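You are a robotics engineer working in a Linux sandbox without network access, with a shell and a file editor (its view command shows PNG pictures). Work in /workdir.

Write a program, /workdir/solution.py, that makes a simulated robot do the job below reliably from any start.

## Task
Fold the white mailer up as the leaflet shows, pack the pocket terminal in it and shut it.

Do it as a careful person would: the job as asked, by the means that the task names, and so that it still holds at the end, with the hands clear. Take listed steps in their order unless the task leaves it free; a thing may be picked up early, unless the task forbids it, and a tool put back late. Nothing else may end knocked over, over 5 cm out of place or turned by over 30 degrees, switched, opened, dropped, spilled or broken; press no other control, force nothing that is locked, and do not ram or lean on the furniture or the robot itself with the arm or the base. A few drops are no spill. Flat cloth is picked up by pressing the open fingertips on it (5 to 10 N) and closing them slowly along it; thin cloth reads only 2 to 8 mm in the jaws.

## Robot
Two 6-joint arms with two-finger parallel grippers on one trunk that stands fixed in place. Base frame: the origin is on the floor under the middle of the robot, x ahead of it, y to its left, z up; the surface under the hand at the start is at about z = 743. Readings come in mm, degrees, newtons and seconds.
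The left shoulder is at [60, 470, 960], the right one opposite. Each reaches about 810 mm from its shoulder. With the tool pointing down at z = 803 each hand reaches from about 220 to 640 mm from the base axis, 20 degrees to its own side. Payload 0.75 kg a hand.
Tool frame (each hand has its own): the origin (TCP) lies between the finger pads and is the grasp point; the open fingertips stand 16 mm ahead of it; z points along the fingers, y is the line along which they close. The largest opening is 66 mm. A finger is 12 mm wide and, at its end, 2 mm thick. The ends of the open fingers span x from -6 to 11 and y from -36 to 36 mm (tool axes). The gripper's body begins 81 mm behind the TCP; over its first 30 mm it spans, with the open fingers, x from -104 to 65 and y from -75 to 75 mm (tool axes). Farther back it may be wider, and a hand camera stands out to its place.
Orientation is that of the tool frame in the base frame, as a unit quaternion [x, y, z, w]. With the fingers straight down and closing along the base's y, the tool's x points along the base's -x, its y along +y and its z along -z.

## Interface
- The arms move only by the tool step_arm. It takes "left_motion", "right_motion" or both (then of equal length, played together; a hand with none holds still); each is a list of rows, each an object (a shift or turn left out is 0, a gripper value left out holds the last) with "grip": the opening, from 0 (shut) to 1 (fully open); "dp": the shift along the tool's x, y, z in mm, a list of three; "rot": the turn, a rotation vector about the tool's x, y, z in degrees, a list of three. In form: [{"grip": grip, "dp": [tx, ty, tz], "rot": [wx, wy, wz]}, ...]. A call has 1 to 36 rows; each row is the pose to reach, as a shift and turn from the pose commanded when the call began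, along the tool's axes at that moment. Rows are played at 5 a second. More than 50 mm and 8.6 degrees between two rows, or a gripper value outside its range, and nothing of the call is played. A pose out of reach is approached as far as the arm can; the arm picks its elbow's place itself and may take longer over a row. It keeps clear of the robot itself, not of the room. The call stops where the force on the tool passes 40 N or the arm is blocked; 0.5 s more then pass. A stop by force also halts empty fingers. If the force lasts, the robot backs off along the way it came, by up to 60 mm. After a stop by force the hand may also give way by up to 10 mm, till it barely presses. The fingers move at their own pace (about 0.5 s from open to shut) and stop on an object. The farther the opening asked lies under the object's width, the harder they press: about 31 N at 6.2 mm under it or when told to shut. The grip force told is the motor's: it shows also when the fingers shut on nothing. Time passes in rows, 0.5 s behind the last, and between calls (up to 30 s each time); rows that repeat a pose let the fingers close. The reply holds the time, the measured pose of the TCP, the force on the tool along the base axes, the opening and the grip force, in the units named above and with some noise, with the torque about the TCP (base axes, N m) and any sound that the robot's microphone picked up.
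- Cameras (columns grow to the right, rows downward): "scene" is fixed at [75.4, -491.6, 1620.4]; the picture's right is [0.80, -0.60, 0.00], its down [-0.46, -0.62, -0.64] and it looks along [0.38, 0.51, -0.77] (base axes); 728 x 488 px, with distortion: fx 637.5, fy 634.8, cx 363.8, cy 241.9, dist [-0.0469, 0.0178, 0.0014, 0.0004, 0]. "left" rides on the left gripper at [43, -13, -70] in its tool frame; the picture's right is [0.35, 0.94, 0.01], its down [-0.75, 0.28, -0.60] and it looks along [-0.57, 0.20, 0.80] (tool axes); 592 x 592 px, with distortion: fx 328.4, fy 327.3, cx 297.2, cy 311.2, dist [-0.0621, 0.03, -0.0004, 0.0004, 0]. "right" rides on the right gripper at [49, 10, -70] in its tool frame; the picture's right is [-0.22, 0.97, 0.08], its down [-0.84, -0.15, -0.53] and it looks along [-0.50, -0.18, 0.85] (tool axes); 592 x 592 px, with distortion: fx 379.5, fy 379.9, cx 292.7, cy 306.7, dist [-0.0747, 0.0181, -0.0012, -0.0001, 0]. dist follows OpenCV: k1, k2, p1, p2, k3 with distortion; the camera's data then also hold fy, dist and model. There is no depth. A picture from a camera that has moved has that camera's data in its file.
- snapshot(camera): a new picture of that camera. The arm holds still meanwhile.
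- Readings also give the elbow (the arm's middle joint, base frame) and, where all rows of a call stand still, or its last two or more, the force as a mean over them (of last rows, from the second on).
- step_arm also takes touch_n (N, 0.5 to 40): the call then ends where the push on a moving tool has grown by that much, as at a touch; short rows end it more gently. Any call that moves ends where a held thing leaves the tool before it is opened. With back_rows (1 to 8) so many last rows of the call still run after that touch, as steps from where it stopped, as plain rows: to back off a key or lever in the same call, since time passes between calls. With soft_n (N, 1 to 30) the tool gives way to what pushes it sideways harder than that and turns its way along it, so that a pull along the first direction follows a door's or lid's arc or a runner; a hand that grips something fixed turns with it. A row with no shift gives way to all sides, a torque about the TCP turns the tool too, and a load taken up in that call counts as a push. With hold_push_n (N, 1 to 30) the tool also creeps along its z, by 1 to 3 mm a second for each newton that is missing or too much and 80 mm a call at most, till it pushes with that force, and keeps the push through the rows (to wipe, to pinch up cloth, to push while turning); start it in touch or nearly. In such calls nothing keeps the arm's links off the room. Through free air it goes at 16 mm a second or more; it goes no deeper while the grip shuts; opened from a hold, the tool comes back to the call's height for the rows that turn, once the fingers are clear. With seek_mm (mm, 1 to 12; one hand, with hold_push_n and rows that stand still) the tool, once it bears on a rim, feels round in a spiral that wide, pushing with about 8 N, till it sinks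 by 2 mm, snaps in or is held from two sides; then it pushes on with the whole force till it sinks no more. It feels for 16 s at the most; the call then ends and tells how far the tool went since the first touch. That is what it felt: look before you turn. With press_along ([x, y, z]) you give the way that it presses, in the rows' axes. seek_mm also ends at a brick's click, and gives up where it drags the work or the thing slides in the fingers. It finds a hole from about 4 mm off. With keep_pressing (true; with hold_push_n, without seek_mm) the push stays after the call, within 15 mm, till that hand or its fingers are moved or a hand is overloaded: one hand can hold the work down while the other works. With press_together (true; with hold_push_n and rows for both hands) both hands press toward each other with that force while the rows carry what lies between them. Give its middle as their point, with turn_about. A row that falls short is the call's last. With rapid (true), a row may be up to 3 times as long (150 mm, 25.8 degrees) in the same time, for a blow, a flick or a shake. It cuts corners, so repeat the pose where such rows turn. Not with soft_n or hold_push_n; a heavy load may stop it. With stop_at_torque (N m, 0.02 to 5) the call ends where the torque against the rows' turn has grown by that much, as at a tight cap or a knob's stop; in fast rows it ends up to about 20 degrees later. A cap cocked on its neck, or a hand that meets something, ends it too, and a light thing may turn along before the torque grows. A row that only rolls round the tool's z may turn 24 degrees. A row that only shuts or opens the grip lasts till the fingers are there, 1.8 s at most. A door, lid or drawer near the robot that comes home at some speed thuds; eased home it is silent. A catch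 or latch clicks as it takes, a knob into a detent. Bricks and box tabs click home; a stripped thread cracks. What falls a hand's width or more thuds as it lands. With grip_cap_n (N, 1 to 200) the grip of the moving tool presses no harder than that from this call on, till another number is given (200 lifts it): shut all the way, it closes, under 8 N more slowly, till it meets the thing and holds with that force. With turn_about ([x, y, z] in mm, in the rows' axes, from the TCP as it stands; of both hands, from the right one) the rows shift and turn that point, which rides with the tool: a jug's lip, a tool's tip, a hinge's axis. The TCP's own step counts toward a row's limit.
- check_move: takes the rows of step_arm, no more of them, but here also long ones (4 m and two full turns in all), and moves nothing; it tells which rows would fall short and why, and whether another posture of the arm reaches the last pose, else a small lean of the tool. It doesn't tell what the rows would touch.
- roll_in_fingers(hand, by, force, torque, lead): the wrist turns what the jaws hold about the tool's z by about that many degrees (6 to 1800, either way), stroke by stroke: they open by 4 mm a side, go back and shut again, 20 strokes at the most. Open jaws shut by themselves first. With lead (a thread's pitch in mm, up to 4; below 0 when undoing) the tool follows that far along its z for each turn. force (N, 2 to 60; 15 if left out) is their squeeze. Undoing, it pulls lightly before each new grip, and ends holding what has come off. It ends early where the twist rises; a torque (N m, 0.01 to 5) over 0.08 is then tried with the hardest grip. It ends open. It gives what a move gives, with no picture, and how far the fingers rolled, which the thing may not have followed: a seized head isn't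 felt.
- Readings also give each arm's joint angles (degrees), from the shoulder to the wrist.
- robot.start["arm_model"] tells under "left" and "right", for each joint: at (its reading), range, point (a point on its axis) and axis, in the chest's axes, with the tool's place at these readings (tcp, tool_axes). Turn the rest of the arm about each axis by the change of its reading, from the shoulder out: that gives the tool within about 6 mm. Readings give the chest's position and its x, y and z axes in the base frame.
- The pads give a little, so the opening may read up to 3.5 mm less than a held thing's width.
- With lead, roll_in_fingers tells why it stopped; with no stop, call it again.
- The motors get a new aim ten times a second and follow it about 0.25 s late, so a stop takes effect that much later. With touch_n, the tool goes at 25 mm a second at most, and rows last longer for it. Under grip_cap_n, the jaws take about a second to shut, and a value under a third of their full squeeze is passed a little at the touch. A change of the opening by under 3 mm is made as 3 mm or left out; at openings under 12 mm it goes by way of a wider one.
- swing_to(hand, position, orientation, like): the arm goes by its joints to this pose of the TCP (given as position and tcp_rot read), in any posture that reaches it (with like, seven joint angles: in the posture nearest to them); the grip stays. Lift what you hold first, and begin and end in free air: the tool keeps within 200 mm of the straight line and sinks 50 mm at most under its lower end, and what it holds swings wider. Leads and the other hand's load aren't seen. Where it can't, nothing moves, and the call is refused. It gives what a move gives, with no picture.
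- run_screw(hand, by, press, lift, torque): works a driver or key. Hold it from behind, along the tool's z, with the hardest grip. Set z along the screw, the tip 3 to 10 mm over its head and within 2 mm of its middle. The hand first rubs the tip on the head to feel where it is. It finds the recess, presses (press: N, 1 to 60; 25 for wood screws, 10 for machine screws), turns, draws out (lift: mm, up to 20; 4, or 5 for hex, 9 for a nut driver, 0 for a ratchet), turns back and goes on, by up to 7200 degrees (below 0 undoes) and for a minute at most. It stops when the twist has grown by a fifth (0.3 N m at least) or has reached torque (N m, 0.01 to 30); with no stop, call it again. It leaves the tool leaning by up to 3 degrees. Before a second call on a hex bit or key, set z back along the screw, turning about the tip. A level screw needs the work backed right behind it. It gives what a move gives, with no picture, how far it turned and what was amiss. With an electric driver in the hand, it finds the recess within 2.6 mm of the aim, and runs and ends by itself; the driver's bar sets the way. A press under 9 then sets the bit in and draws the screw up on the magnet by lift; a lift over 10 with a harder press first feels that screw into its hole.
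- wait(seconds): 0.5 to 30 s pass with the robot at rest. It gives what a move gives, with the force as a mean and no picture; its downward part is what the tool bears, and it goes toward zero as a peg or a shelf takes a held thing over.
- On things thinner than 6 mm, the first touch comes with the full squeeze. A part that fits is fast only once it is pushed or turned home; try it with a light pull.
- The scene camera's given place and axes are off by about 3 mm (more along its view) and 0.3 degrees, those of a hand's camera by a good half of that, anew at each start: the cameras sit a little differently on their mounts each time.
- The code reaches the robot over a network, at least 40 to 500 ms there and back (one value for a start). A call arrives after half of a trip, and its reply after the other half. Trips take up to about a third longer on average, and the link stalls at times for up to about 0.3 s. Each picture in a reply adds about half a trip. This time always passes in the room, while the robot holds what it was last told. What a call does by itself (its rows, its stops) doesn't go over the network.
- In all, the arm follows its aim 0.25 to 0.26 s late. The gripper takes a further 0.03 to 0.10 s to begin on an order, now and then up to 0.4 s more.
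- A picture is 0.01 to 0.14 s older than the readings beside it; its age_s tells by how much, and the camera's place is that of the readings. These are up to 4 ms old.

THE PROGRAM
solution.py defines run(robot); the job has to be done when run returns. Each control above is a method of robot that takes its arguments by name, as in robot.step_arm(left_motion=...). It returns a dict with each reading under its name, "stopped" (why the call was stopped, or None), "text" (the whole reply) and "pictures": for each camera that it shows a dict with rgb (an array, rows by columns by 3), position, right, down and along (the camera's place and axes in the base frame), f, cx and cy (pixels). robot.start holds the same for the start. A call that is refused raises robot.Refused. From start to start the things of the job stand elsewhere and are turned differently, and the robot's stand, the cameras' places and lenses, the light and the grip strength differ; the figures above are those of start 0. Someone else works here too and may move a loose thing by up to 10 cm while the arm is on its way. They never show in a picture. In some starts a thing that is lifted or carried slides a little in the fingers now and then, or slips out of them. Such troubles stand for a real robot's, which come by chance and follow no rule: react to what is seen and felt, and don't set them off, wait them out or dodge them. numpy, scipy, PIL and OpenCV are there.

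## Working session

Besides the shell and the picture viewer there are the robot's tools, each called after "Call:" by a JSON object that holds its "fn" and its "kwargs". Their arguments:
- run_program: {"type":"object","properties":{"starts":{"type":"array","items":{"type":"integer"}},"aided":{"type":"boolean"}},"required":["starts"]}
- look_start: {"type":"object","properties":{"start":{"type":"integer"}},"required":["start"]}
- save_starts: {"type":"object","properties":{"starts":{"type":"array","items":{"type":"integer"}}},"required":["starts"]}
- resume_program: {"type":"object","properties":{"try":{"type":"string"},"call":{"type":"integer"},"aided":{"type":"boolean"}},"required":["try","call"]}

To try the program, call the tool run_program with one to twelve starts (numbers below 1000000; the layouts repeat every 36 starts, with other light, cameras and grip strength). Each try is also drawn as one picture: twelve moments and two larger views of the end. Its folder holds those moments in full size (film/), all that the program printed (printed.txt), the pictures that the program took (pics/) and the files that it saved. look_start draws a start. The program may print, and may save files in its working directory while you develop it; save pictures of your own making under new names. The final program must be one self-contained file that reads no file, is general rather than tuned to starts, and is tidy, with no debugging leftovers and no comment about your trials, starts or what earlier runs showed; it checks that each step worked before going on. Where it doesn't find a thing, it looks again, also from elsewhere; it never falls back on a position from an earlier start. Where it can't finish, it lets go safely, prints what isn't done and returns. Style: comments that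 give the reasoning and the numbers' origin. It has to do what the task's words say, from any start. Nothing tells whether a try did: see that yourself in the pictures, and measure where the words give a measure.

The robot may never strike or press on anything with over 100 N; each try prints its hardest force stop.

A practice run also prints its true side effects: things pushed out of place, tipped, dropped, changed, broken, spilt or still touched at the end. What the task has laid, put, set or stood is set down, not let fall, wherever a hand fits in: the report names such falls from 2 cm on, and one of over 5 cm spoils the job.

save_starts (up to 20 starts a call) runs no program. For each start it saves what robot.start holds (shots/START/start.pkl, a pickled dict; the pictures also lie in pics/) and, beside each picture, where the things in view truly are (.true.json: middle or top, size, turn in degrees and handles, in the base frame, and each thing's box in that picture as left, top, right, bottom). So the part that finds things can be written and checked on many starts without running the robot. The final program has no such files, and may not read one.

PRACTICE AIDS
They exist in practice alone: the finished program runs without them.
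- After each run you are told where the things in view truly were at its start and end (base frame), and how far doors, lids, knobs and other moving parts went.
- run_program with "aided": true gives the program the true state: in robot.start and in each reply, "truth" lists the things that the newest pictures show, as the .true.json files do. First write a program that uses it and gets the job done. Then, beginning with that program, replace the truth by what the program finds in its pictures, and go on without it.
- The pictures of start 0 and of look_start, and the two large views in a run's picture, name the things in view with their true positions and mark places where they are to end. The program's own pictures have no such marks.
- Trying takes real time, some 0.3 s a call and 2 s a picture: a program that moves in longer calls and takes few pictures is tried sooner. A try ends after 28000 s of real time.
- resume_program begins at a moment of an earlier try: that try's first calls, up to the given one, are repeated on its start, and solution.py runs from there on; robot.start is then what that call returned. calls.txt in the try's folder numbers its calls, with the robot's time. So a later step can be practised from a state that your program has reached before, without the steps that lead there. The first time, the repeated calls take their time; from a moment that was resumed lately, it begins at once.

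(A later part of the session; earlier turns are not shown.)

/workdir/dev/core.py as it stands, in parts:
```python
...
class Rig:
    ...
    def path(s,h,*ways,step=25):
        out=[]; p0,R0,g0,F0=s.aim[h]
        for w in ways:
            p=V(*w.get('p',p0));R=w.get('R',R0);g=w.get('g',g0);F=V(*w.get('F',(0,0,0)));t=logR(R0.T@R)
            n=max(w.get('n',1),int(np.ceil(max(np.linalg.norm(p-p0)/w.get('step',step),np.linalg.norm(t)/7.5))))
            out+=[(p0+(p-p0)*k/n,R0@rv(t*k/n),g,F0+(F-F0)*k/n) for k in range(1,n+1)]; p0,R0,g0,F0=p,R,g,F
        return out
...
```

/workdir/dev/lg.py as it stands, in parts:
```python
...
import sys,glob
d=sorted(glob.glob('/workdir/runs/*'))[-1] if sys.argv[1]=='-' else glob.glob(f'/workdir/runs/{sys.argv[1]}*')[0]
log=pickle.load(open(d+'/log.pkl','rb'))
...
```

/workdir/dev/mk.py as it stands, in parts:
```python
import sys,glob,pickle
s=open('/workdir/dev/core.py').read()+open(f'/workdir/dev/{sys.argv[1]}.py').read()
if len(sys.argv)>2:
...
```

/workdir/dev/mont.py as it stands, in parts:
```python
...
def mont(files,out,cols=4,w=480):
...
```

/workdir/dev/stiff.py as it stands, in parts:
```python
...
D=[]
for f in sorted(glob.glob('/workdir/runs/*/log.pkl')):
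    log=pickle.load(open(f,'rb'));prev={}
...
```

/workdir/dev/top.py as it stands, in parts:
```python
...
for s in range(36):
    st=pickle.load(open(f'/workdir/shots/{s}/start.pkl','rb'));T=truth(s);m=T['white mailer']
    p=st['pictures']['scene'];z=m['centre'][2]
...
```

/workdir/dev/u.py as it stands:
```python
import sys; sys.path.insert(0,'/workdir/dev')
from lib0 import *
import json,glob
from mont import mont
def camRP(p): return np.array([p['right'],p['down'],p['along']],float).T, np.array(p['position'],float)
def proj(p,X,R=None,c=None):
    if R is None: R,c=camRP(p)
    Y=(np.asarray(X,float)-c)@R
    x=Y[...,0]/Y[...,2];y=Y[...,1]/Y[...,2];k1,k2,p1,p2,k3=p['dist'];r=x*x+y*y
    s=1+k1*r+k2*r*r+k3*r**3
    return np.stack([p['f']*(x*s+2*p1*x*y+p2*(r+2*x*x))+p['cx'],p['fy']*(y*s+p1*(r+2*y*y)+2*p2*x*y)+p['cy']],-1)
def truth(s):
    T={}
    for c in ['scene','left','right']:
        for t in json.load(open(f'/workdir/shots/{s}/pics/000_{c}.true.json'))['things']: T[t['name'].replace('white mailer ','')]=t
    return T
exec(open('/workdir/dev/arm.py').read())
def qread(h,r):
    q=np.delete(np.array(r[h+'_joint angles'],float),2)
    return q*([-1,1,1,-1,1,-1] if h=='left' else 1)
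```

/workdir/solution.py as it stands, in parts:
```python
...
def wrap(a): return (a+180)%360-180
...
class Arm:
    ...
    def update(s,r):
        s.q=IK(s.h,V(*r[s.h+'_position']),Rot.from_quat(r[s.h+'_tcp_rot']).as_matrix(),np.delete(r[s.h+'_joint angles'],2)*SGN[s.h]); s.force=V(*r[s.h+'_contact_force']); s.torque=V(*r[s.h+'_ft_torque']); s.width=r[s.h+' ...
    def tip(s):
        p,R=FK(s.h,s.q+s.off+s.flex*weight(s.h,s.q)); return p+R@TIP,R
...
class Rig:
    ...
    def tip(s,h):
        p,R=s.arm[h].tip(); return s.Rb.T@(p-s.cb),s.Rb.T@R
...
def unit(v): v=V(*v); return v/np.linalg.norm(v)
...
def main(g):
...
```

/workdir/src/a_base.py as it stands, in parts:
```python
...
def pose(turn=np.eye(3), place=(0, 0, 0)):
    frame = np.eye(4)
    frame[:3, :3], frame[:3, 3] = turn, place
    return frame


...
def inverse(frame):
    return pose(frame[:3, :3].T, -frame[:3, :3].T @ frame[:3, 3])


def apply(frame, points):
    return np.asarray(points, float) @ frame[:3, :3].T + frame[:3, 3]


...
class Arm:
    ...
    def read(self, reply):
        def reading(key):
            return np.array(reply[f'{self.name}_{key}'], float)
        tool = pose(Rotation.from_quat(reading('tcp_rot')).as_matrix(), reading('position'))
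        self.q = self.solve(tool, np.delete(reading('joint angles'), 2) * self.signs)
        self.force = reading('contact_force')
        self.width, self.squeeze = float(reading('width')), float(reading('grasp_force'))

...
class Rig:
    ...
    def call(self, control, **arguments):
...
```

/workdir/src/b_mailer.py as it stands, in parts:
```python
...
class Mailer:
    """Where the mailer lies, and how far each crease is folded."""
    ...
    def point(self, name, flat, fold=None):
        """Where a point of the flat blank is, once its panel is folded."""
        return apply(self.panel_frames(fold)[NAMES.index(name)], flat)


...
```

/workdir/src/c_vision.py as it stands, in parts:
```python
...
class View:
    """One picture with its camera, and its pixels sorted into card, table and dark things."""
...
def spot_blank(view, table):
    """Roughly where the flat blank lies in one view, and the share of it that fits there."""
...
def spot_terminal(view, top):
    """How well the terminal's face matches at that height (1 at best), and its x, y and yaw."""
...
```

View /workdir/start0/pics/000_scene.png

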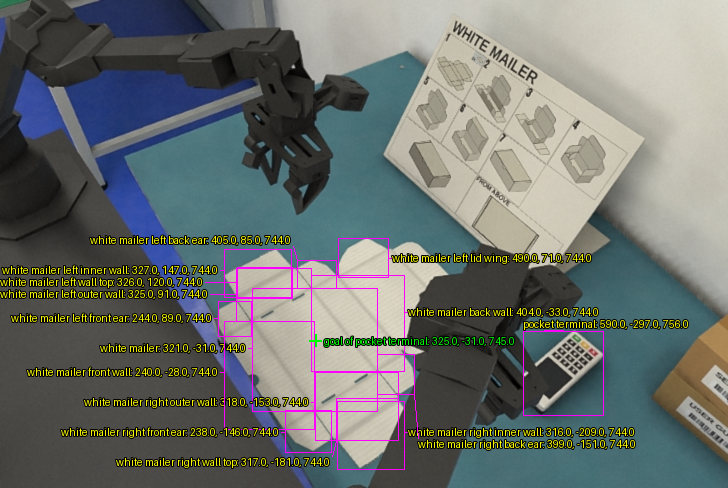

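```bash
cd /workdir; ls shots/0 shots/0/pics; cat shots/0/pics/*scene*.true.json; ls pics runs runs/019_start0
```

```text
shots/0:
pics
start.pkl

shots/0/pics:
000_left.json
000_left.png
000_left.true.json
000_right.json
000_right.png
000_right.true.json
000_scene.json
000_scene.png
000_scene.true.json
{"time_s": 0.0, "things": [{"name": "white mailer", "centre": [321.0, -31.0, 744.0], "size": [191.0, 112.0, 2.0], "yaw": -92.0, "tilt": 0, "foot_top_z": [743.0, 745.0], "box": [252, 288, 377, 411]}, {"name": "pocket terminal", "centre": [590.0, -297.0, 756.0], "size": [58.0, 140.0, 27.0], "yaw": 93.0, "tilt": 0, "foot_top_z": [743.0, 770.0], "box": [523, 331, 603, 415]}, {"name": "white mailer inside", "top": [325.0, -31.0, 745.0], "size": [152.0, 86.0], "yaw": -92.0}, {"name": "white mailer right inner wall", "centre": [316.0, -209.0, 744.0], "handles": [[316.0, -227.0, 744.0]], "moves": "turns", "axis": [-1.0, 0.03, 0.0], "pivot": [317.0, -183.0, 744.0], "now": 0.0, "shut_open": [90.0, 0.0], "box": [337, 401, 404, 469]}, {"name": "white mailer right wall top", "centre": [317.0, -181.0, 744.0], "moves": "turns", "axis": [-1.0, 0.03, 0.0], "pivot": [317.0, -178.0, 744.0], "now": 0.0, "shut_open": [90.0, 0.0], "box": [336, 398, 398, 440]}, {"name": "white mailer left outer wall", "centre": [325.0, 91.0, 744.0], "moves": "turns", "axis": [1.0, -0.03, 0.0], "pivot": [324.0, 65.0, 744.0], "now": 0.0, "shut_open": [90.0, 0.0], "box": [236, 268, 311, 321]}, {"name": "white mailer left back ear", "centre": [405.0, 85.0, 744.0], "handles": [[402.0, 104.0, 744.0]], "moves": "turns", "axis": [1.0, -0.03, 0.0], "pivot": [407.0, 60.0, 744.0], "now": 0.0, "shut_open": [90.0, 0.0], "box": [297, 260, 336, 288]}, {"name": "white mailer right outer wall", "centre": [318.0, -153.0, 744.0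], "moves": "turns", "axis": [-1.0, 0.03, 0.0], "pivot": [319.0, -126.0, 744.0], "now": 0.0, "shut_open": [90.0, 0.0], "box": [315, 372, 398, 440]}, {"name": "white mailer left wall top", "centre": [326.0, 120.0, 744.0], "moves": "turns", "axis": [1.0, -0.03, 0.0], "pivot": [326.0, 117.0, 744.0], "now": 0.0, "shut_open": [90.0, 0.0], "box": [237, 267, 292, 298]}, {"name": "white mailer back wall", "centre": [404.0, -33.0, 744.0], "moves": "turns", "axis": [-0.03, -1.0, 0.0], "pivot": [377.0, -32.0, 744.0], "now": -0.0, "shut_open": [90.0, 0.0], "box": [311, 275, 404, 371]}, {"name": "white mailer right back ear", "centre": [399.0, -151.0, 744.0], "handles": [[394.0, -170.0, 744.0]], "moves": "turns", "axis": [-1.0, 0.03, 0.0], "pivot": [401.0, -126.0, 744.0], "now": 0.0, "shut_open": [90.0, 0.0], "box": [377, 354, 414, 394]}, {"name": "white mailer left inner wall", "centre": [327.0, 147.0, 744.0], "handles": [[327.0, 165.0, 744.0]], "moves": "turns", "axis": [1.0, -0.03, 0.0], "pivot": [326.0, 122.0, 744.0], "now": 0.0, "shut_open": [90.0, 0.0], "box": [224, 249, 291, 297]}, {"name": "white mailer left front ear", "centre": [244.0, 89.0, 744.0], "handles": [[249.0, 109.0, 744.0]], "moves": "turns", "axis": [1.0, -0.03, 0.0], "pivot": [242.0, 65.0, 744.0], "now": -0.0, "shut_open": [90.0, 0.0], "box": [218, 301, 251, 336]}, {"name": "white mailer front wall", "centre": [240.0, -28.0, 744.0], "moves": "turns", "axis": [0.03, 1.0, 0.0], "pivot": [266.0, -29.0, 744.0], "now": 0.0, "shut_open": [90.0, 0.0], "box": [224, 321, 314, 429]}, {"name": "white mailer left lid wing", "centre": [490.0, 71.0, 744.0], "handles": [[502.0, 88.0, 744.0]], "moves": "turns", "axis": [1.0, -0.03, 0.0], "pivot": [486.0, 52.0, 744.0], "now": 0.0, "shut_open": [90.0, 0.0], "box": [338, 238, 388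, 277]}, {"name": "white mailer right front ear", "centre": [238.0, -146.0, 744.0], "handles": [[241.0, -166.0, 744.0]], "moves": "turns", "axis": [-1.0, 0.03, 0.0], "pivot": [236.0, -122.0, 744.0], "now": -0.0, "shut_open": [90.0, 0.0], "box": [285, 410, 331, 452]}]}pics:
all0.png
all1.png
all2.png
leaf.png
m.png

runs:
003_start0
004_start0
006_start0
007_start0
008_start0
009_start0
010_start0
011_start0
012_start0
013_start0
014_start0
015_start0
016_start0
017_start0
018_start0
019_start0

runs/019_start0:
calls.txt
film
film.png
log.pkl
pics
printed.txt
solution.py
```

View /workdir/pics/leaf.png

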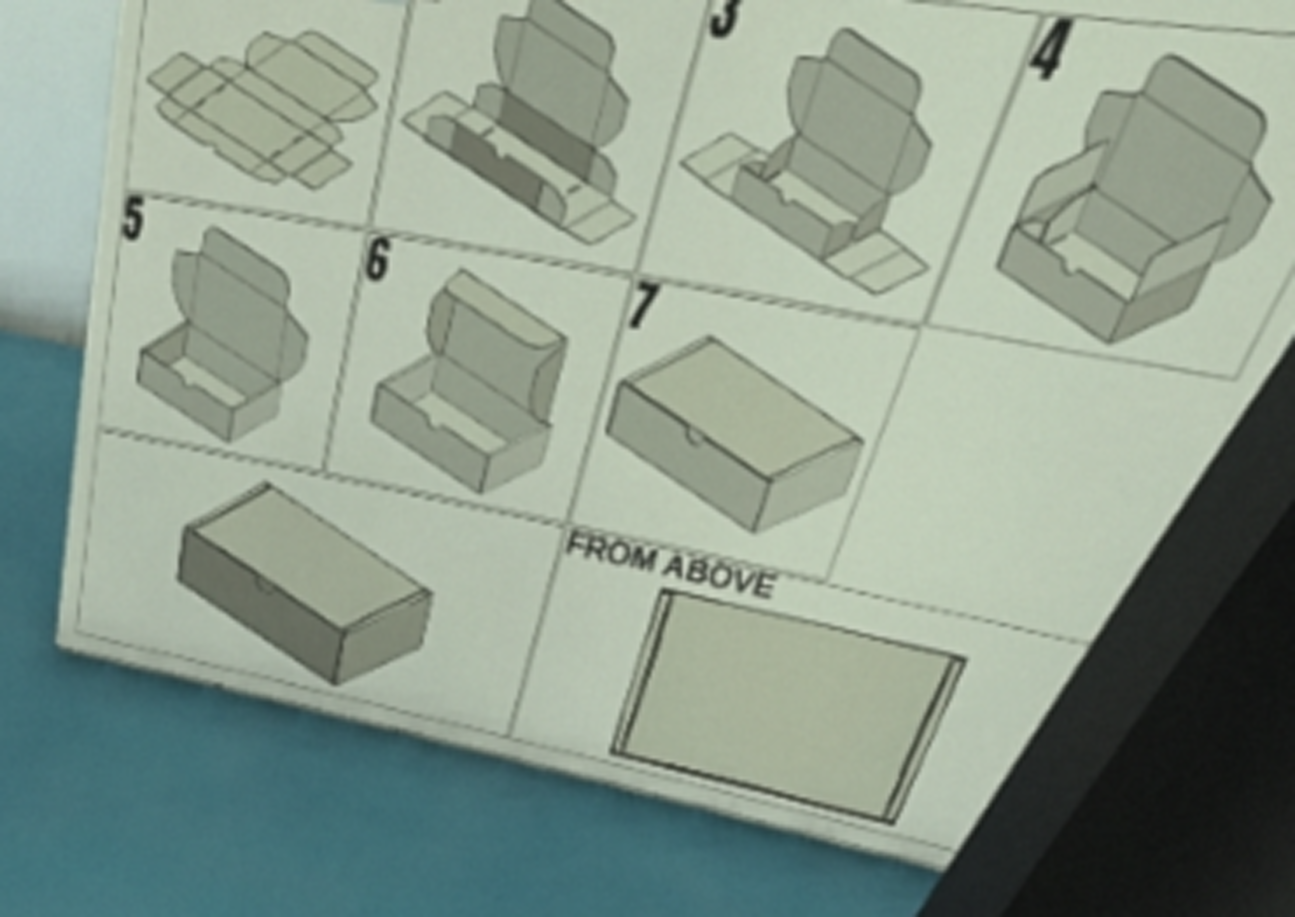

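View /workdir/runs/017_start0/film.png

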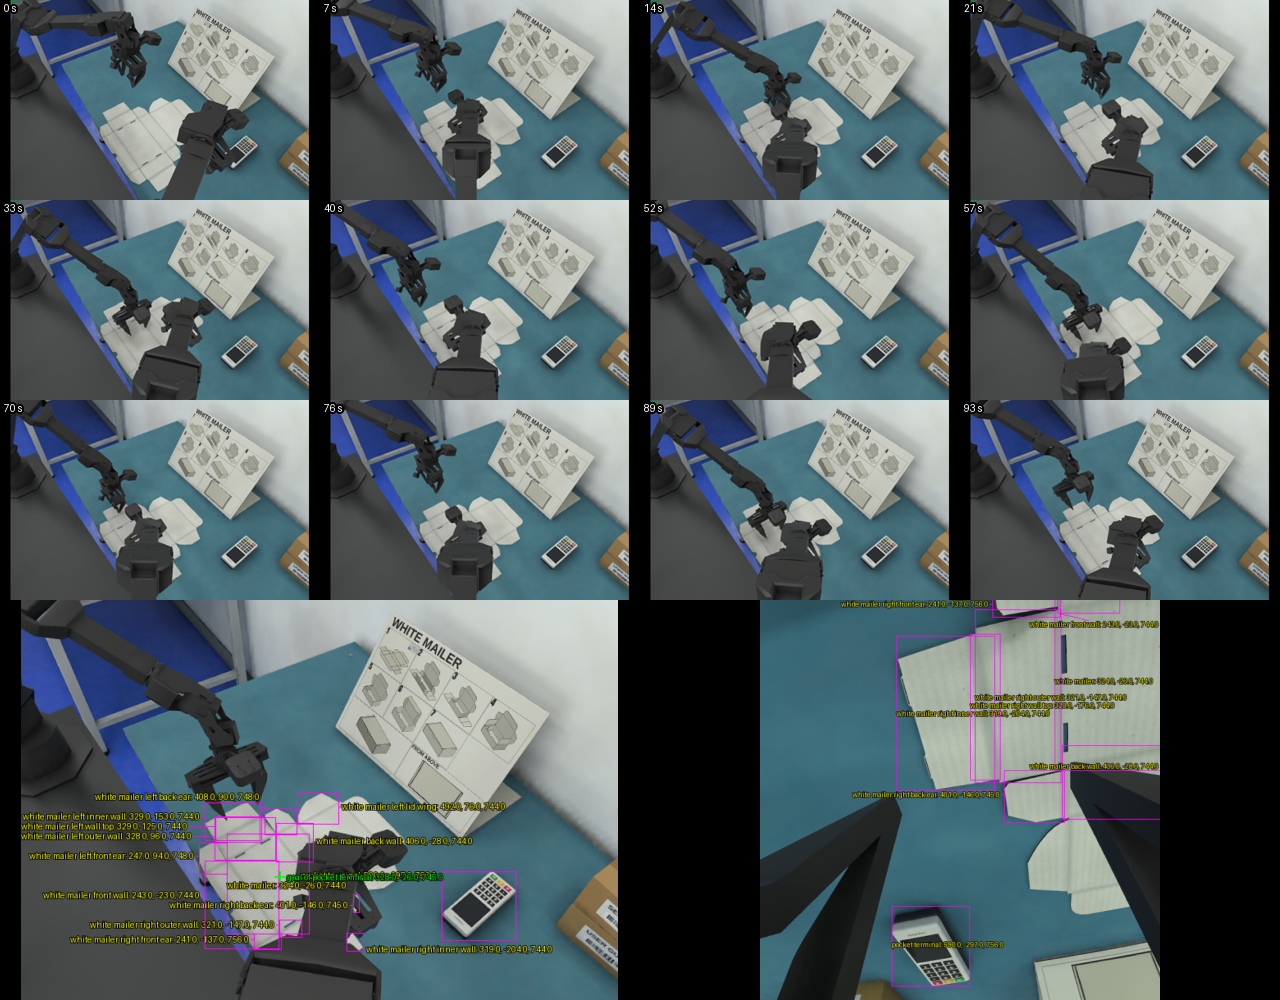

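```bash
cd /workdir; sed -n '/^def reloc/,$p' runs/017_start0/solution.py | cut -c1-400; cat runs/017_start0/printed.txt | tail -40; cat dev/flat.py dev/mont.py
```

```text
def reloc(g,*cams):
    T=g.truth(*cams);m=T['white mailer'];Rb,cb=Rz(m['yaw']),V(*m['centre'][:2],g.cb[2])
    if 'left outer wall' in T: a=T['left outer wall']['axis'];Rb=Rz(np.degrees(np.arctan2(a[1],a[0]))-90)
    for h,(p,R,gr,F) in g.aim.items(): g.aim[h]=(Rb.T@(g.Rb@p+g.cb-cb),Rb.T@g.Rb@R,gr,F)
    g.Rb,g.cb=Rb,cb;return T
def lift(g,s,y,lam,Fx,angs,x0=93.4,r=52,Fk=.8):
    hold=W(-s,(30,y*.26,3),lean(20),(1,0,0),F=(0,0,-15))
    e=lambda x,z,F=(0,0,0),**k:W(s,(x,y,z),lean(lam),(0,-1,0),finger=(1,0,0),F=F,**k)
    sw(g,s,up(e(x0+r,0),140,40*s));sw(g,-s,up(hold,120,-40*s))
    mv2(g,*[[e(x0+r+6,15)],[up(hold,15)]][::-s]);mv2(g,*[[e(x0+r+6,0,(0,0,-4),n=3)],[dict(hold,n=3)]][::-s])
    arc=[e(x0+r*cos(a),r*sin(a),(-Fx*Fk*cos(a),0,-Fx*.4*sin(a)),step=45) for a in angs]
    mv(g,s,e(x0+r,0,(-Fx,0,-4),n=3),e(x0+r,0,(-Fx,0,4),n=5),*arc)
    g.truth(HANDS[s])
    p=g.aim[HANDS[s]][0];mv(g,s,dict(p=p+[25*s,0,20]),dict(p=p+[40*s,0,60]),show=False);mv(g,-s,up(hold,100,-80*s),show=False);reloc(g,HANDS[s],HANDS[-s])
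def drag(g,s,dx,dy):
    hold=W(s,(0,20,3),lean(15),(1,0,0),F=(0,0,-6))
    sw(g,s,up(hold,100));mv(g,s,up(hold,12),dict(hold,n=3),dict(hold,p=hold['p']+[dx,dy,0],step=10));mv(g,s,up(hold,10,dx,dy,n=3),up(hold,100,dx+80*s,dy));reloc(g,'scene',HANDS[s])
def main(g):
    setup(g);sw(g,-1,W(-1,(150,0,200),lean(0),(0,-1,0)))
    drag(g,1,-30,35)
    lift(g,-1,76,6,13,(25,50,70))
    lift(g,1,76,12,13,(25,50,70))
    lift(g,-1,-76,6,13,(15,30,45,60,70))
    lift(g,1,-76,6,18,(35,65))
    lift(g,-1,0,6,13,(20,40,55),95.8,107.7)
    lift(g,1,0,6,13,(30,60,80),150,53.5)
3 mv r aim [-30.  55.   3.] at [-28.2  50.7   2.9] F [ 5.9 -5.9 10.1] w 65.5
4 mv r aim [ 50.  55. 103.] at [50.8 54.5 99.8] F [-2.8  1.6 -0.9] w 66.1
6   T (array([-7.1,  5.4,  1. ]), -92.0, 0) 
11 mv l aim [-78.4  76.   52.3] at [-73.   66.2  47.8] F [-3.3 -2.8 -0.7] w 66.1
12   T (array([0., 0., 1.]), -92.0, 0) LBE=10
16   T (array([ 1., -1.,  1.]), -92.0, 0) LBE=10
21 mv r aim [78.9 76.  55.7] at [76.  69.  51.6] F [ 2.3 -2.6  0.4] w 66.1
22   T (array([0., 0., 1.]), -92.0, 0) LBE=10 RBE=3
26   T (array([-2. , -0.1,  1. ]), -92.0, 0) LBE=10 RBE=3
31 mv l aim [-78.4 -76.   52.3] at [-77.7 -79.5  49.1] F [-2.  -1.4  1.1] w 66.1
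32   T (array([1., 0., 1.]), -92.0, 0) LBE=10 LFE=10 RBE=3
36   T (array([ 2. , -0.9,  1. ]), -92.0, 0) LBE=10 LFE=10 RBE=3
41 mv r aim [ 82.6 -76.   50.6] at [ 83.2 -74.9  51.5] F [ 5.7 -0.5  6.8] w 66.1
42   T (array([0., 0., 1.]), -92.0, 0) LBE=10 LFE=10 RBE=3 RFE=68
46   T (array([-1., -0.,  1.]), -92.0, 0) LBE=10 LFE=10 RBE=3 RFE=31
51 mv l aim [-124.8    0.    91.7] at [-119.8   -6.4   90. ] F [-2.6 -1.8  0.3] w 66.1
52   T (array([0., 0., 1.]), -92.0, 0) LBE=10 LFE=10 LIW=-1 LOW=1 LWT=-1 RBE=3 RFE=31
56   T (array([0., 0., 1.]), -92.0, 0) LBE=10 LFE=10 LIW=-1 LOW=1 LWT=-1 RBE=3 RFE=31
61 mv r aim [126.5   0.   56.1] at [128.   -2.7  51.9] F [ 2.2 -0.9 -0.1] w 66.1
62   T (array([0., 0., 1.]), -92.0, 0) LBE=10 LFE=10 LIW=-1 LOW=1 LWT=-1 RBE=3 RFE=31 RIW=2 RWT=-1
66   T (array([ 0., -1.,  1.]), -92.0, 0) LBE=10 LFE=10 LIW=-1 LOW=1 LWT=-1 RBE=3 RFE=31 RIW=2 RWT=-1
from u import *
from scipy.optimize import least_squares
from scipy.ndimage import map_coordinates
HALF=[(10,-107.5),(93.4,-107.5),(122,-104.5),(145.4,-91),(145.4,-60),None,(152.6,-54),(203.5,-51),(203.5,-41),None,(203.5,-19),(203.5,19),None,(203.5,41),(203.5,51),(152.6,54),None,
 (145.4,60),(145.4,91),(122,104.5),(100,106.8),None,(100,113),(112,124),(123,139),(132,156),(132,197),(89,213),None,(83.5,219),(83.5,243),(81.8,251.4),(77,258.5),(70,263.3),(61.5,265),(0,265)]
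def samples(H=HALF,step=4):
    P=[];N=[]
    for a,b in zip(H[:-1],H[1:]):
        if a is None or b is None: continue
        a=np.array(a,float);b=np.array(b,float);L=np.linalg.norm(b-a);n=max(1,int(L/step));d=(b-a)/L
        for k in range(n):
            q=a+(b-a)*(k+.5)/n
            P+=[[q[0],q[1],0],[-q[0],q[1],0]];N+=[[d[1],-d[0],0],[-d[1],-d[0],0]]
    return np.array(P),np.array(N)
P0,N0=samples()
def fit(p,R,c,ranges=(45,25,12,6,3,3),P0=P0,N0=N0):
    rgb=p['rgb'].astype(np.float32);W=cv2.GaussianBlur(rgb[...,0],(0,0),.7);B=rgb[...,2]-rgb[...,0]
    h,w=W.shape
    for rg in ranges:
        x=proj(p,P0,R,c);T=np.cross(N0,[0,0,1]);t=proj(p,P0+T*.5,R,c)-x;n=np.stack([t[:,1],-t[:,0]],1);n/=np.linalg.norm(n,axis=1)[:,None]
        n*=np.sign(((proj(p,P0+N0*.5,R,c)-x)*n).sum(1))[:,None]
        s=np.arange(-rg-1,rg+1.01,.5);Q=x[:,None]+n[:,None]*s[None,:,None]
        I=map_coordinates(W,[Q[...,1],Q[...,0]],order=1,cval=np.nan);G=np.nan_to_num(I[:,:-2]-I[:,2:])
        Q2=Q[:,1:-1]+n[:,None]*5;ok=map_coordinates(B,[Q2[...,1],Q2[...,0]],order=1)>20
        k=np.clip((G*ok).argmax(1),1,G.shape[1]-2);i=np.arange(len(k));a,b,d=G[i,k-1],G[i,k],G[i,k+1]
        off=s[1:-1][k]+.5*np.clip(.5*(a-d)/(a-2*b+d-1e-6),-1,1);Y=(P0-c)@R
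        good=(b>15)&ok[i,k]&(Y[:,2]>0.5*np.linalg.norm(Y,axis=1))
        tgt=(x+n*off[:,None])[good];nn=n[good];PP=P0[good]
        if good.sum()<10: return R,c,0,9,None
        f=lambda z:np.r_[((proj(p,PP,rv(z[:3])@R,c+z[3:])-tgt)*nn).sum(1),z*.002*rg]
        r=least_squares(f,np.zeros(6),loss='cauchy',f_scale=rg/6);R=rv(r.x[:3])@R;c=c+r.x[3:]
    return R,c,good.sum(),np.median(abs(r.fun)),(PP,tgt,nn)
if __name__=='__main__':
    log=pickle.load(open('/workdir/runs/004_start0/log.pkl','rb'))
    Rb=Rz(-91.7);cb=np.array([321.3,-30.7,744.7])
    u,v=np.meshgrid(np.arange(0,215,1/4),np.arange(270,-112,-1/4));stack=[]
    for l in log:
        for cam,p in l['r']['pictures'].items():
            if cam=='scene' and l is not log[2]: continue
            R,c=camRP(p);R1,c1,n,e,_=fit(p,Rb.T@R,Rb.T@(c-cb))
            dR=Rb@R1@R.T;ct=Rb@c1+cb
            tcp=np.array(l['last'][cam+'_position']) if cam!='scene' else cb
            print(cam,n,round(e,2),'rot',logR(dR),'cam',ct-c,'tcp',ct+dR@(tcp-c)-tcp,l['last'].get(cam+'_joint angles'))
            if cam!='scene' and n>100 and c1[2]<330:
                for sg in(1,-1):
                    m=proj(p,np.stack([u*sg,v,0*u],-1),R1,c1).astype(np.float32)
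                    a=cv2.remap(p['rgb'][...,::-1],m,None,cv2.INTER_CUBIC).astype(np.float32)
                    d=np.linalg.norm(np.stack([u*sg,v,0*u],-1)-c1,axis=-1);wt=(c1[2]/d**3)**4*cv2.erode((a.max(-1)>75).astype(np.uint8)|(cv2.blur(a.max(-1),(25,25))>100),np.ones((21,21)))
                    stack.append((a*wt[...,None],wt))
    a=(sum(x[0] for x in stack)/(sum(x[1] for x in stack)[...,None]+1e-40)).astype(np.uint8)
    for q in HALF:
        if q: cv2.circle(a,(int(q[0]*4),int((270-q[1])*4)),2,(0,0,255),-1)
    cv2.imwrite('/workdir/pics/m.png',a)
import sys,glob,cv2,numpy as np,os
def mont(files,out,cols=4,w=480):
    ims=[]
    for f in files:
        a=cv2.imread(f) if isinstance(f,str) else f
        a=cv2.resize(a,(w,int(a.shape[0]*w/a.shape[1])),interpolation=cv2.INTER_AREA if w<a.shape[1] else cv2.INTER_CUBIC)
        if isinstance(f,str): cv2.putText(a,os.path.basename(f)[:-4],(4,16),0,0.5,(0,255,255),1)
        ims.append(a)
    while len(ims)%cols: ims.append(np.zeros((10,w,3),np.uint8))
    rows=[]
    for i in range(0,len(ims),cols):
        H=max(a.shape[0] for a in ims[i:i+cols])
        rows.append(np.hstack([np.pad(a,((0,H-a.shape[0]),(0,0),(0,0))) for a in ims[i:i+cols]]))
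    cv2.imwrite(out,np.vstack(rows))
if __name__=='__main__':
    mont(sys.argv[3:],'/workdir/pics/m.png',int(sys.argv[1]),int(sys.argv[2]))
```

```bash
cd /workdir; mkdir -p dev/old; cat > dev/s.py <<'EOF'
# load the real source as a namespace + helpers for offline work
import glob,pickle,json,sys,os,time
exec(''.join(open(f).read() for f in sorted(glob.glob('/workdir/src/*.py'))))
sys.path.insert(0,'/workdir/dev')
from mont import mont
np.set_printoptions(precision=1, suppress=True, linewidth=200)
def start(s): return pickle.load(open(f'/workdir/shots/{s}/start.pkl','rb'))
def truth(s):
    T={}
    for c in ['scene','left','right']:
        for t in json.load(open(f'/workdir/shots/{s}/pics/000_{c}.true.json'))['things']: T[t['name'].replace('white mailer ','')]=t
    return T
def show(ims,cols=3,w=480):
    if os.path.exists('/workdir/pics/m.png'): os.remove('/workdir/pics/m.png')
    mont(ims,'/workdir/pics/m.png',cols,w)
def rundir(p): return sorted(glob.glob('/workdir/runs/*'))[-1] if p=='-' else sorted(glob.glob(f'/workdir/runs/{p}*'))[0]
EOF
cat > dev/t.py <<'EOF'
from s import *
m=Mailer((0,0,0),0)
print(m.point(('wall',FRONT),(0,-107.5,.8),{('wall',FRONT):90}),m.point(('inner',1),(203.5,0,.8),{('outer',1):90,('top',1):90,('inner',1):90}),m.point(('ear',-1,BACK),(-145,80,.8),{('wall',BACK):90,('ear',-1,BACK):90}))
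for s in range(36):
    st=start(s);T=truth(s);b=T['white mailer'];p=T.get('pocket terminal')
    v=View(st['pictures']['scene']);t0=time.time()
    sc,pl=spot_blank(v,740)
    t1=time.time();sc2,pt=spot_terminal(v,767)
    print(s,b['centre'],b['yaw'],'spot %.2f'%sc,pl-[*b['centre'][:2],b['yaw']],'| term',p and (p['centre'][:2],p['yaw']),'%.2f'%sc2,p and pt-[*p['centre'][:2],p['yaw']],'%.1f %.1f'%(t1-t0,time.time()-t1))
EOF
cd dev; python t.py
```

```text
[  0.  -56.   52.3] [91.   0.   1.9] [-93.4   4.4  24.8]
0 [321.0, -31.0, 744.0] -92.0 spot 0.71 [-3.  3.  2.] | term ([590.0, -297.0], 93.0) 0.48 [  -4.   -1. -270.] 0.6 0.2
1 [397.0, 310.0, 739.0] -84.0 spot 0.66 [-7. 10. -1.] | term ([419.0, -98.0], -144.0) 0.69 [-9.   6.5 89. ] 0.6 0.2
2 [354.0, 124.0, 741.0] -56.0 spot 0.62 [0. 4. 1.] | term ([385.0, -125.0], -30.0) 0.70 [-2.   3.5 90. ] 0.6 0.2
3 [309.0, 117.0, 741.0] -107.0 spot 0.86 [ 3. -7.  2.] | term ([332.0, -164.0], 24.0) 0.69 [ 1.5 -4.  90. ] 0.6 0.2
4 [351.0, 109.0, 735.0] -82.0 spot 0.77 [3. 7. 2.] | term ([511.0, -162.0], -94.0) 0.31 [106. 231. -84.] 0.6 0.2
5 [355.0, 263.0, 733.0] -75.0 spot 0.94 [-1.  3.  0.] | term ([487.0, -62.0], 104.0) 0.45 [  80.  312. -106.] 0.6 0.2
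6 [319.0, 235.0, 735.0] -118.0 spot 0.82 [-7.  1.  3.] | term ([417.0, -48.0], -93.0) 0.40 [-6.  14.5 90. ] 0.6 0.2
7 [307.0, 104.0, 738.0] -66.0 spot 0.73 [ -7. -18.   1.] | term ([545.0, -146.0], 122.0) 0.46 [ 48.   21.5 -92. ] 0.6 0.2
8 [371.0, 144.0, 731.0] -84.0 spot 0.93 [ 1.  8. -1.] | term ([486.0, -106.0], -89.0) 0.48 [172.  347.5 263. ] 0.6 0.2
9 [321.0, 180.0, 742.0] -66.0 spot 0.77 [3. 8. 1.] | term ([347.0, -83.0], -133.0) 0.69 [-0.5  3.5 90. ] 0.6 0.2
10 [351.0, 158.0, 748.0] -90.0 spot 0.87 [  9. -12.   0.] | term ([478.0, -153.0], 125.0) 0.40 [   7.   -16.5 -270. ] 0.6 0.2
11 [345.0, 222.0, 739.0] -109.0 spot 0.80 [ 3. -4. -1.] | term ([436.0, -29.0], -25.0) 0.64 [ 6.5 -2.5 90. ] 0.6 0.2
12 [397.0, 233.0, 731.0] -96.0 spot 0.95 [-1.  9.  1.] | term ([550.0, -153.0], -24.0) 0.43 [ 97.5 447.   28. ] 0.6 0.2
13 [278.0, 50.0, 732.0] -106.0 spot 0.69 [-2.  6.  1.] | term ([392.0, -216.0], 18.0) 0.58 [-3.5  9.  91. ] 0.6 0.2
14 [349.0, 243.0, 741.0] -97.0 spot 0.58 [11.  5.  2.] | term ([374.0, -191.0], -163.0) 0.43 [370. 332. 295.] 0.6 0.2
15 [394.0, 155.0, 739.0] -139.0 spot 0.50 [ 2. -9. -1.] | term ([522.0, -189.0], 35.0) 0.63 [ -1.5 -15.5  90. ] 0.6 0.2
16 [340.0, 171.0, 742.0] -92.0 spot 0.60 [2. 5. 2.] | term ([446.0, -170.0], -47.0) 0.59 [ 0.   5.5 89. ] 0.6 0.2
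17 [344.0, 25.0, 745.0] -104.0 spot 0.82 [ 4.  1. -1.] | term ([520.0, -249.0], 157.0) 0.49 [  -5.   208.5 -226. ] 0.6 0.2
18 [276.0, 90.0, 733.0] -95.0 spot 0.84 [0. 8. 0.] | term ([385.0, -209.0], 168.0) 0.41 [190. 270.  -1.] 0.6 0.2
19 [296.0, 256.0, 731.0] -91.0 spot 0.85 [-8. 10.  1.] | term ([368.0, -71.0], 140.0) 0.58 [ -10.5   17.5 -269. ] 0.6 0.2
20 [340.0, 124.0, 750.0] -87.0 spot 0.86 [ 2. -8.  2.] | term ([526.0, -317.0], -94.0) 0.39 [ 36.  568.5 101. ] 0.6 0.2
21 [329.0, 51.0, 740.0] -108.0 spot 0.62 [ 1. 11. -2.] | term ([445.0, -104.0], -81.0) 0.32 [ 328.5 -113.5  -46. ] 0.6 0.2
22 [392.0, 195.0, 734.0] -63.0 spot 0.90 [-2. -7.  3.] | term ([523.0, -139.0], 106.0) 0.62 [  -2.5   -3.5 -270. ] 0.6 0.2
23 [339.0, 168.0, 739.0] -97.0 spot 0.80 [ 3. -4.  2.] | term ([457.0, -158.0], 91.0) 0.57 [   5.   -1. -270.] 0.6 0.2
24 [320.0, 55.0, 746.0] -129.0 spot 0.50 [10. 19. -1.] | term ([376.0, -177.0], -89.0) 0.43 [326.5 226.5 218. ] 0.6 0.2
25 [350.0, 199.0, 737.0] -73.0 spot 0.66 [ 4.  7. -2.] | term ([411.0, -252.0], -44.0) 0.60 [ 3.5  6.5 90. ] 0.6 0.2
26 [319.0, 159.0, 745.0] -116.0 spot 0.80 [ 5. -7.  1.] | term ([472.0, -108.0], -26.0) 0.66 [ 2.5 -8.  90. ] 0.6 0.2
27 [313.0, 202.0, 741.0] -77.0 spot 0.80 [ 5. -8.  2.] | term ([513.0, 25.0], -119.0) 0.49 [ 1.  -5.5 90. ] 0.6 0.2
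28 [301.0, 129.0, 739.0] -91.0 spot 0.86 [-1. 17.  1.] | term ([369.0, -178.0], 101.0) 0.78 [   0.   11. -269.] 0.6 0.2
29 [352.0, 146.0, 748.0] -87.0 spot 0.73 [8. 0. 2.] | term ([343.0, -97.0], 70.0) 0.43 [114.  192.5 102. ] 0.6 0.2
30 [380.0, 271.0, 732.0] -92.0 spot 0.66 [-8. -5.  2.] | term ([329.0, -143.0], 3.0) 0.54 [-8. -1. 89.] 0.6 0.2
31 [277.0, 40.0, 741.0] -76.0 spot 0.76 [11. -2.  1.] | term ([502.0, -148.0], -152.0) 0.65 [ 3.5 -4.5 90. ] 0.6 0.2
32 [433.0, 206.0, 733.0] -66.0 spot 0.92 [-7. -6.  1.] | term ([641.0, -107.0], -89.0) 0.57 [-9.  -3.5 90. ] 0.6 0.2
33 [255.0, 202.0, 732.0] -83.0 spot 0.77 [-3. 10. -2.] | term ([342.0, -176.0], 93.0) 0.57 [  -4.    12.5 -270. ] 0.6 0.2
34 [315.0, 120.0, 744.0] -64.0 spot 0.82 [ -3. -16.  -1.] | term ([423.0, -258.0], -134.0) 0.43 [ -5.5 -17.   88. ] 0.6 0.2
35 [259.0, 124.0, 733.0] -99.0 spot 0.71 [-1.  4. -1.] | term ([417.0, -110.0], 106.0) 0.42 [  -5.    2. -270.] 0.6 0.2
```

```bash
cd /workdir; cat > src/e_job.py <<'EOF'


# --------------------------------------------------------------------------------------- job

class Job:
    def __init__(self, robot):
        self.rig = Rig(robot)
        self.arms, self.move = self.rig.arms, self.rig.move
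        self.mailer = None

    def aim(self, side, at, wrist, camera, opening=OPEN, finger=None, force=(0, 0, 0), rows=1):
        """An aim in the mailer's frame, as written for the right hand; the left one mirrors it.

        `wrist` and `camera` are the directions in which these stand from the fingertips. With
        `finger`, `at` is meant for the pad of the finger that stands in that direction.
        """
        mirror = vec(side, 1, 1)
        z, camera = -unit(wrist) * mirror, vec(*camera) * mirror
        x = unit(camera - (camera @ z) * z)
        y, at = np.cross(z, x), vec(*at) * mirror
        if finger is not None:
            at -= y * np.sign(y @ (finger * mirror)) * opening / 2
        frame = self.mailer.frame
        return Aim(frame @ pose(np.array([x, y, z]).T, at), opening,
                   frame[:3, :3] @ (force * mirror), rows)
EOF
cat > dev/tail.py <<'EOF'

# ================================================================= dev tail
import pickle, io, time, traceback
np.set_printoptions(precision=1, suppress=True, linewidth=200)
class _P(pickle.Pickler):
    def persistent_id(s,o):
        if isinstance(o,type) and globals().get(o.__name__) is o and o.__module__==Job.__module__: return o.__name__
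        if isinstance(o,View): return 'None'
        if o is _ROBOT[0] and o is not None: return 'ROBOT'
class _U(pickle.Unpickler):
    def persistent_load(s,k): return None if k=='None' else _ROBOT[0] if k=='ROBOT' else globals()[k]
_ROBOT=[None];LOG=[];J=[None];TRUTH={}
def _dumps(o): f=io.BytesIO();_P(f).dump(o);return f.getvalue()
def _loads(b): return _U(io.BytesIO(b)).load()
_call=Rig.call
def _logged(self,control,**a):
    r=_call(self,control,**a);k=dict(r)
    k['pictures']={c:{**p,'rgb':cv2.imencode('.jpg',np.asarray(p['rgb']),[cv2.IMWRITE_JPEG_QUALITY,96,cv2.IMWRITE_JPEG_SAMPLING_FACTOR,cv2.IMWRITE_JPEG_SAMPLING_FACTOR_444])[1]} for c,p in r.get('pictures',{}).items()}
    if k['pictures']:
        for t in r.get('truth',[]): TRUTH[t['name'].replace('white mailer ','')]=dict(t,n=len(LOG))
    LOG.append(dict(control=control,r=k,state=_dumps(J[0]),where=[f.name for f in traceback.extract_stack()[-9:-1]]))
    extra=[l for l in r['text'].split('\n') if not l.startswith(('time_s','left_','right_','chest','taken','stops so far','stopped in','left joints','right joints'))]
    if extra: print('  !!',len(LOG),extra)
    return r
Rig.call=_logged
def tname(n):
    S={-1:'left',1:'right'};E={-1:'front',1:'back'}
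    if n=='lid': return 'lid'
    if n=='flap': return 'tuck flap'
    return {'wall':lambda:E[n[1]]+' wall','outer':lambda:S[n[1]]+' outer wall','top':lambda:S[n[1]]+' wall top','inner':lambda:S[n[1]]+' inner wall','wing':lambda:S[n[1]]+' lid wing','ear':lambda:S[n[1]]+' '+E[n[2]]+' ear'}[n[0]]()
def abbr(n): return ''.join(w[0] for w in tname(n).split()).upper()
def folds(f): return ' '.join(f'{abbr(n)}={a:.0f}' for n,a in f.items() if abs(a)>1.5)
def true_folds(T=TRUTH): return {n:T[tname(n)]['now'] for n in NAMES[1:] if tname(n) in T}
def true_place(T=TRUTH):
    m=T['white mailer'];return vec(*m['centre'][:2],m['yaw'])
def tr(j,*cams,set=False,tag=''):
    n0=len(LOG)
    for c in cams or ('scene',): j.rig.call('snapshot',camera={-1:'left',1:'right'}.get(c,c))
    p=true_place();m=TRUTH['white mailer']
    print(len(LOG),' T',tag,apply(inverse(j.mailer.frame),m['centre']),'%.0f'%wrap(p[2]-j.mailer.place[2]),'tilt',m['tilt'],' '.join(f'{abbr(n)}={a:.0f}'+'?'*(TRUTH[tname(n)]['n']<n0) for n,a in true_folds().items() if abs(a)>1.5))
    if set: j.mailer.place=p;j.mailer.fold.update(true_folds())
def sh(j,s,tag=''):
    a=j.arms[s];B=inverse(j.mailer.frame)
    print(len(LOG),tag,a.name[0],'aim',(B@a.aim.pose)[:3,3],'err',(B@a.tip())[:3,3]-(B@a.aim.pose)[:3,3],'F',np.round(B[:3,:3]@a.force),'w',a.width)
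def run(robot):
    _ROBOT[0]=robot
    J[0]=j=_loads(STATE) if 'STATE' in globals() else Job(robot)
    for t in robot.start.get('truth',[]): TRUTH[t['name'].replace('white mailer ','')]=dict(t,n=-1)
    try: main(j)
    except Exception: print(traceback.format_exc()[-900:])
    finally: pickle.dump(LOG,open('log.pkl','wb'))
EOF
cat > dev/b.py <<'EOF'
# b.py exp [try-prefix log-number]: build solution.py = src + dev tail + experiment;  b.py final: src only
import sys,glob,pickle
s=''.join(open(f).read() for f in sorted(glob.glob('/workdir/src/*.py')))
if sys.argv[1]!='final': s+=open('/workdir/dev/tail.py').read()+''.join(open(f'/workdir/dev/{e}.py').read() for e in sys.argv[1].split('+'))
if len(sys.argv)>2:
    d=sorted(glob.glob(f'/workdir/runs/{sys.argv[2]}*'))[0];log=pickle.load(open(d+'/log.pkl','rb'));k=int(sys.argv[3]) or len(log)
    last=int(open(d+'/calls.txt').read().strip().split('\n')[-1].split()[0])
    s+=f'\nSTATE={log[k-1]["state"]!r}\n';print(d,'call',k+last-len(log))
open('/workdir/solution.py','w').write(s);compile(s,'s','exec')
EOF
cat > dev/v.py <<'EOF'
# v.py run cols width [lognumbers | camera name]  -> pics/m.png from the log's pictures
import sys,glob,pickle,cv2,os,numpy as np
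sys.path.insert(0,'/workdir/dev')
from mont import mont
if os.path.exists('/workdir/pics/m.png'): os.remove('/workdir/pics/m.png')
d=sorted(glob.glob('/workdir/runs/*'))[-1] if sys.argv[1]=='-' else sorted(glob.glob(f'/workdir/runs/{sys.argv[1]}*'))[0]
log=pickle.load(open(d+'/log.pkl','rb'));ims=[];sel=sys.argv[4:]
def want(i): return any(x==str(i) or ('-' in x and int(x.split('-')[0])<=i<=int(x.split('-')[1])) for x in sel if x[0].isdigit()) or not any(x[0].isdigit() for x in sel)
cams=[x for x in sel if not x[0].isdigit()]
for i,l in enumerate(log):
    for c,p in l['r'].get('pictures',{}).items():
        if want(i+1) and (not cams or c in cams):
            a=p['rgb']; a=cv2.imdecode(a,1) if a.ndim<3 else a
            a=a[...,::-1].copy();cv2.putText(a,f"{i+1} {c}",(4,28),0,1,(0,255,255),2);ims.append(a)
print(d,len(ims));mont(ims,'/workdir/pics/m.png',int(sys.argv[2]),int(sys.argv[3]))
EOF
grep -h '"name"' shots/*/pics/*.true.json | grep -o '"name": "[^"]*"' | sort | uniq -c; cat runs/019_start0/calls.txt | tail -3
```

```text
     15 "name": "aerial frame"
      9 "name": "board rest"
     18 "name": "lower shell"
      3 "name": "mailer leaflet"
      3 "name": "platen roller"
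    126 "name": "pocket terminal"
      3 "name": "roller rest"
      9 "name": "round speaker"
      9 "name": "stripe reader"
      3 "name": "terminal leaflet"
     15 "name": "tested board"
      3 "name": "thermal printer"
    126 "name": "white mailer back wall"
     99 "name": "white mailer front wall"
    126 "name": "white mailer inside"
    126 "name": "white mailer left back ear"
    108 "name": "white mailer left front ear"
    120 "name": "white mailer left inner wall"
     81 "name": "white mailer left lid wing"
    126 "name": "white mailer left outer wall"
    126 "name": "white mailer left wall top"
     78 "name": "white mailer lid"
     90 "name": "white mailer right back ear"
     93 "name": "white mailer right front ear"
     96 "name": "white mailer right inner wall"
     51 "name": "white mailer right lid wing"
    108 "name": "white mailer right outer wall"
     96 "name": "white mailer right wall top"
     24 "name": "white mailer tuck flap"
    126 "name": "white mailer"
29 48.5 s step_arm
30 49.8 s step_arm
31 49.9 s snapshot
```

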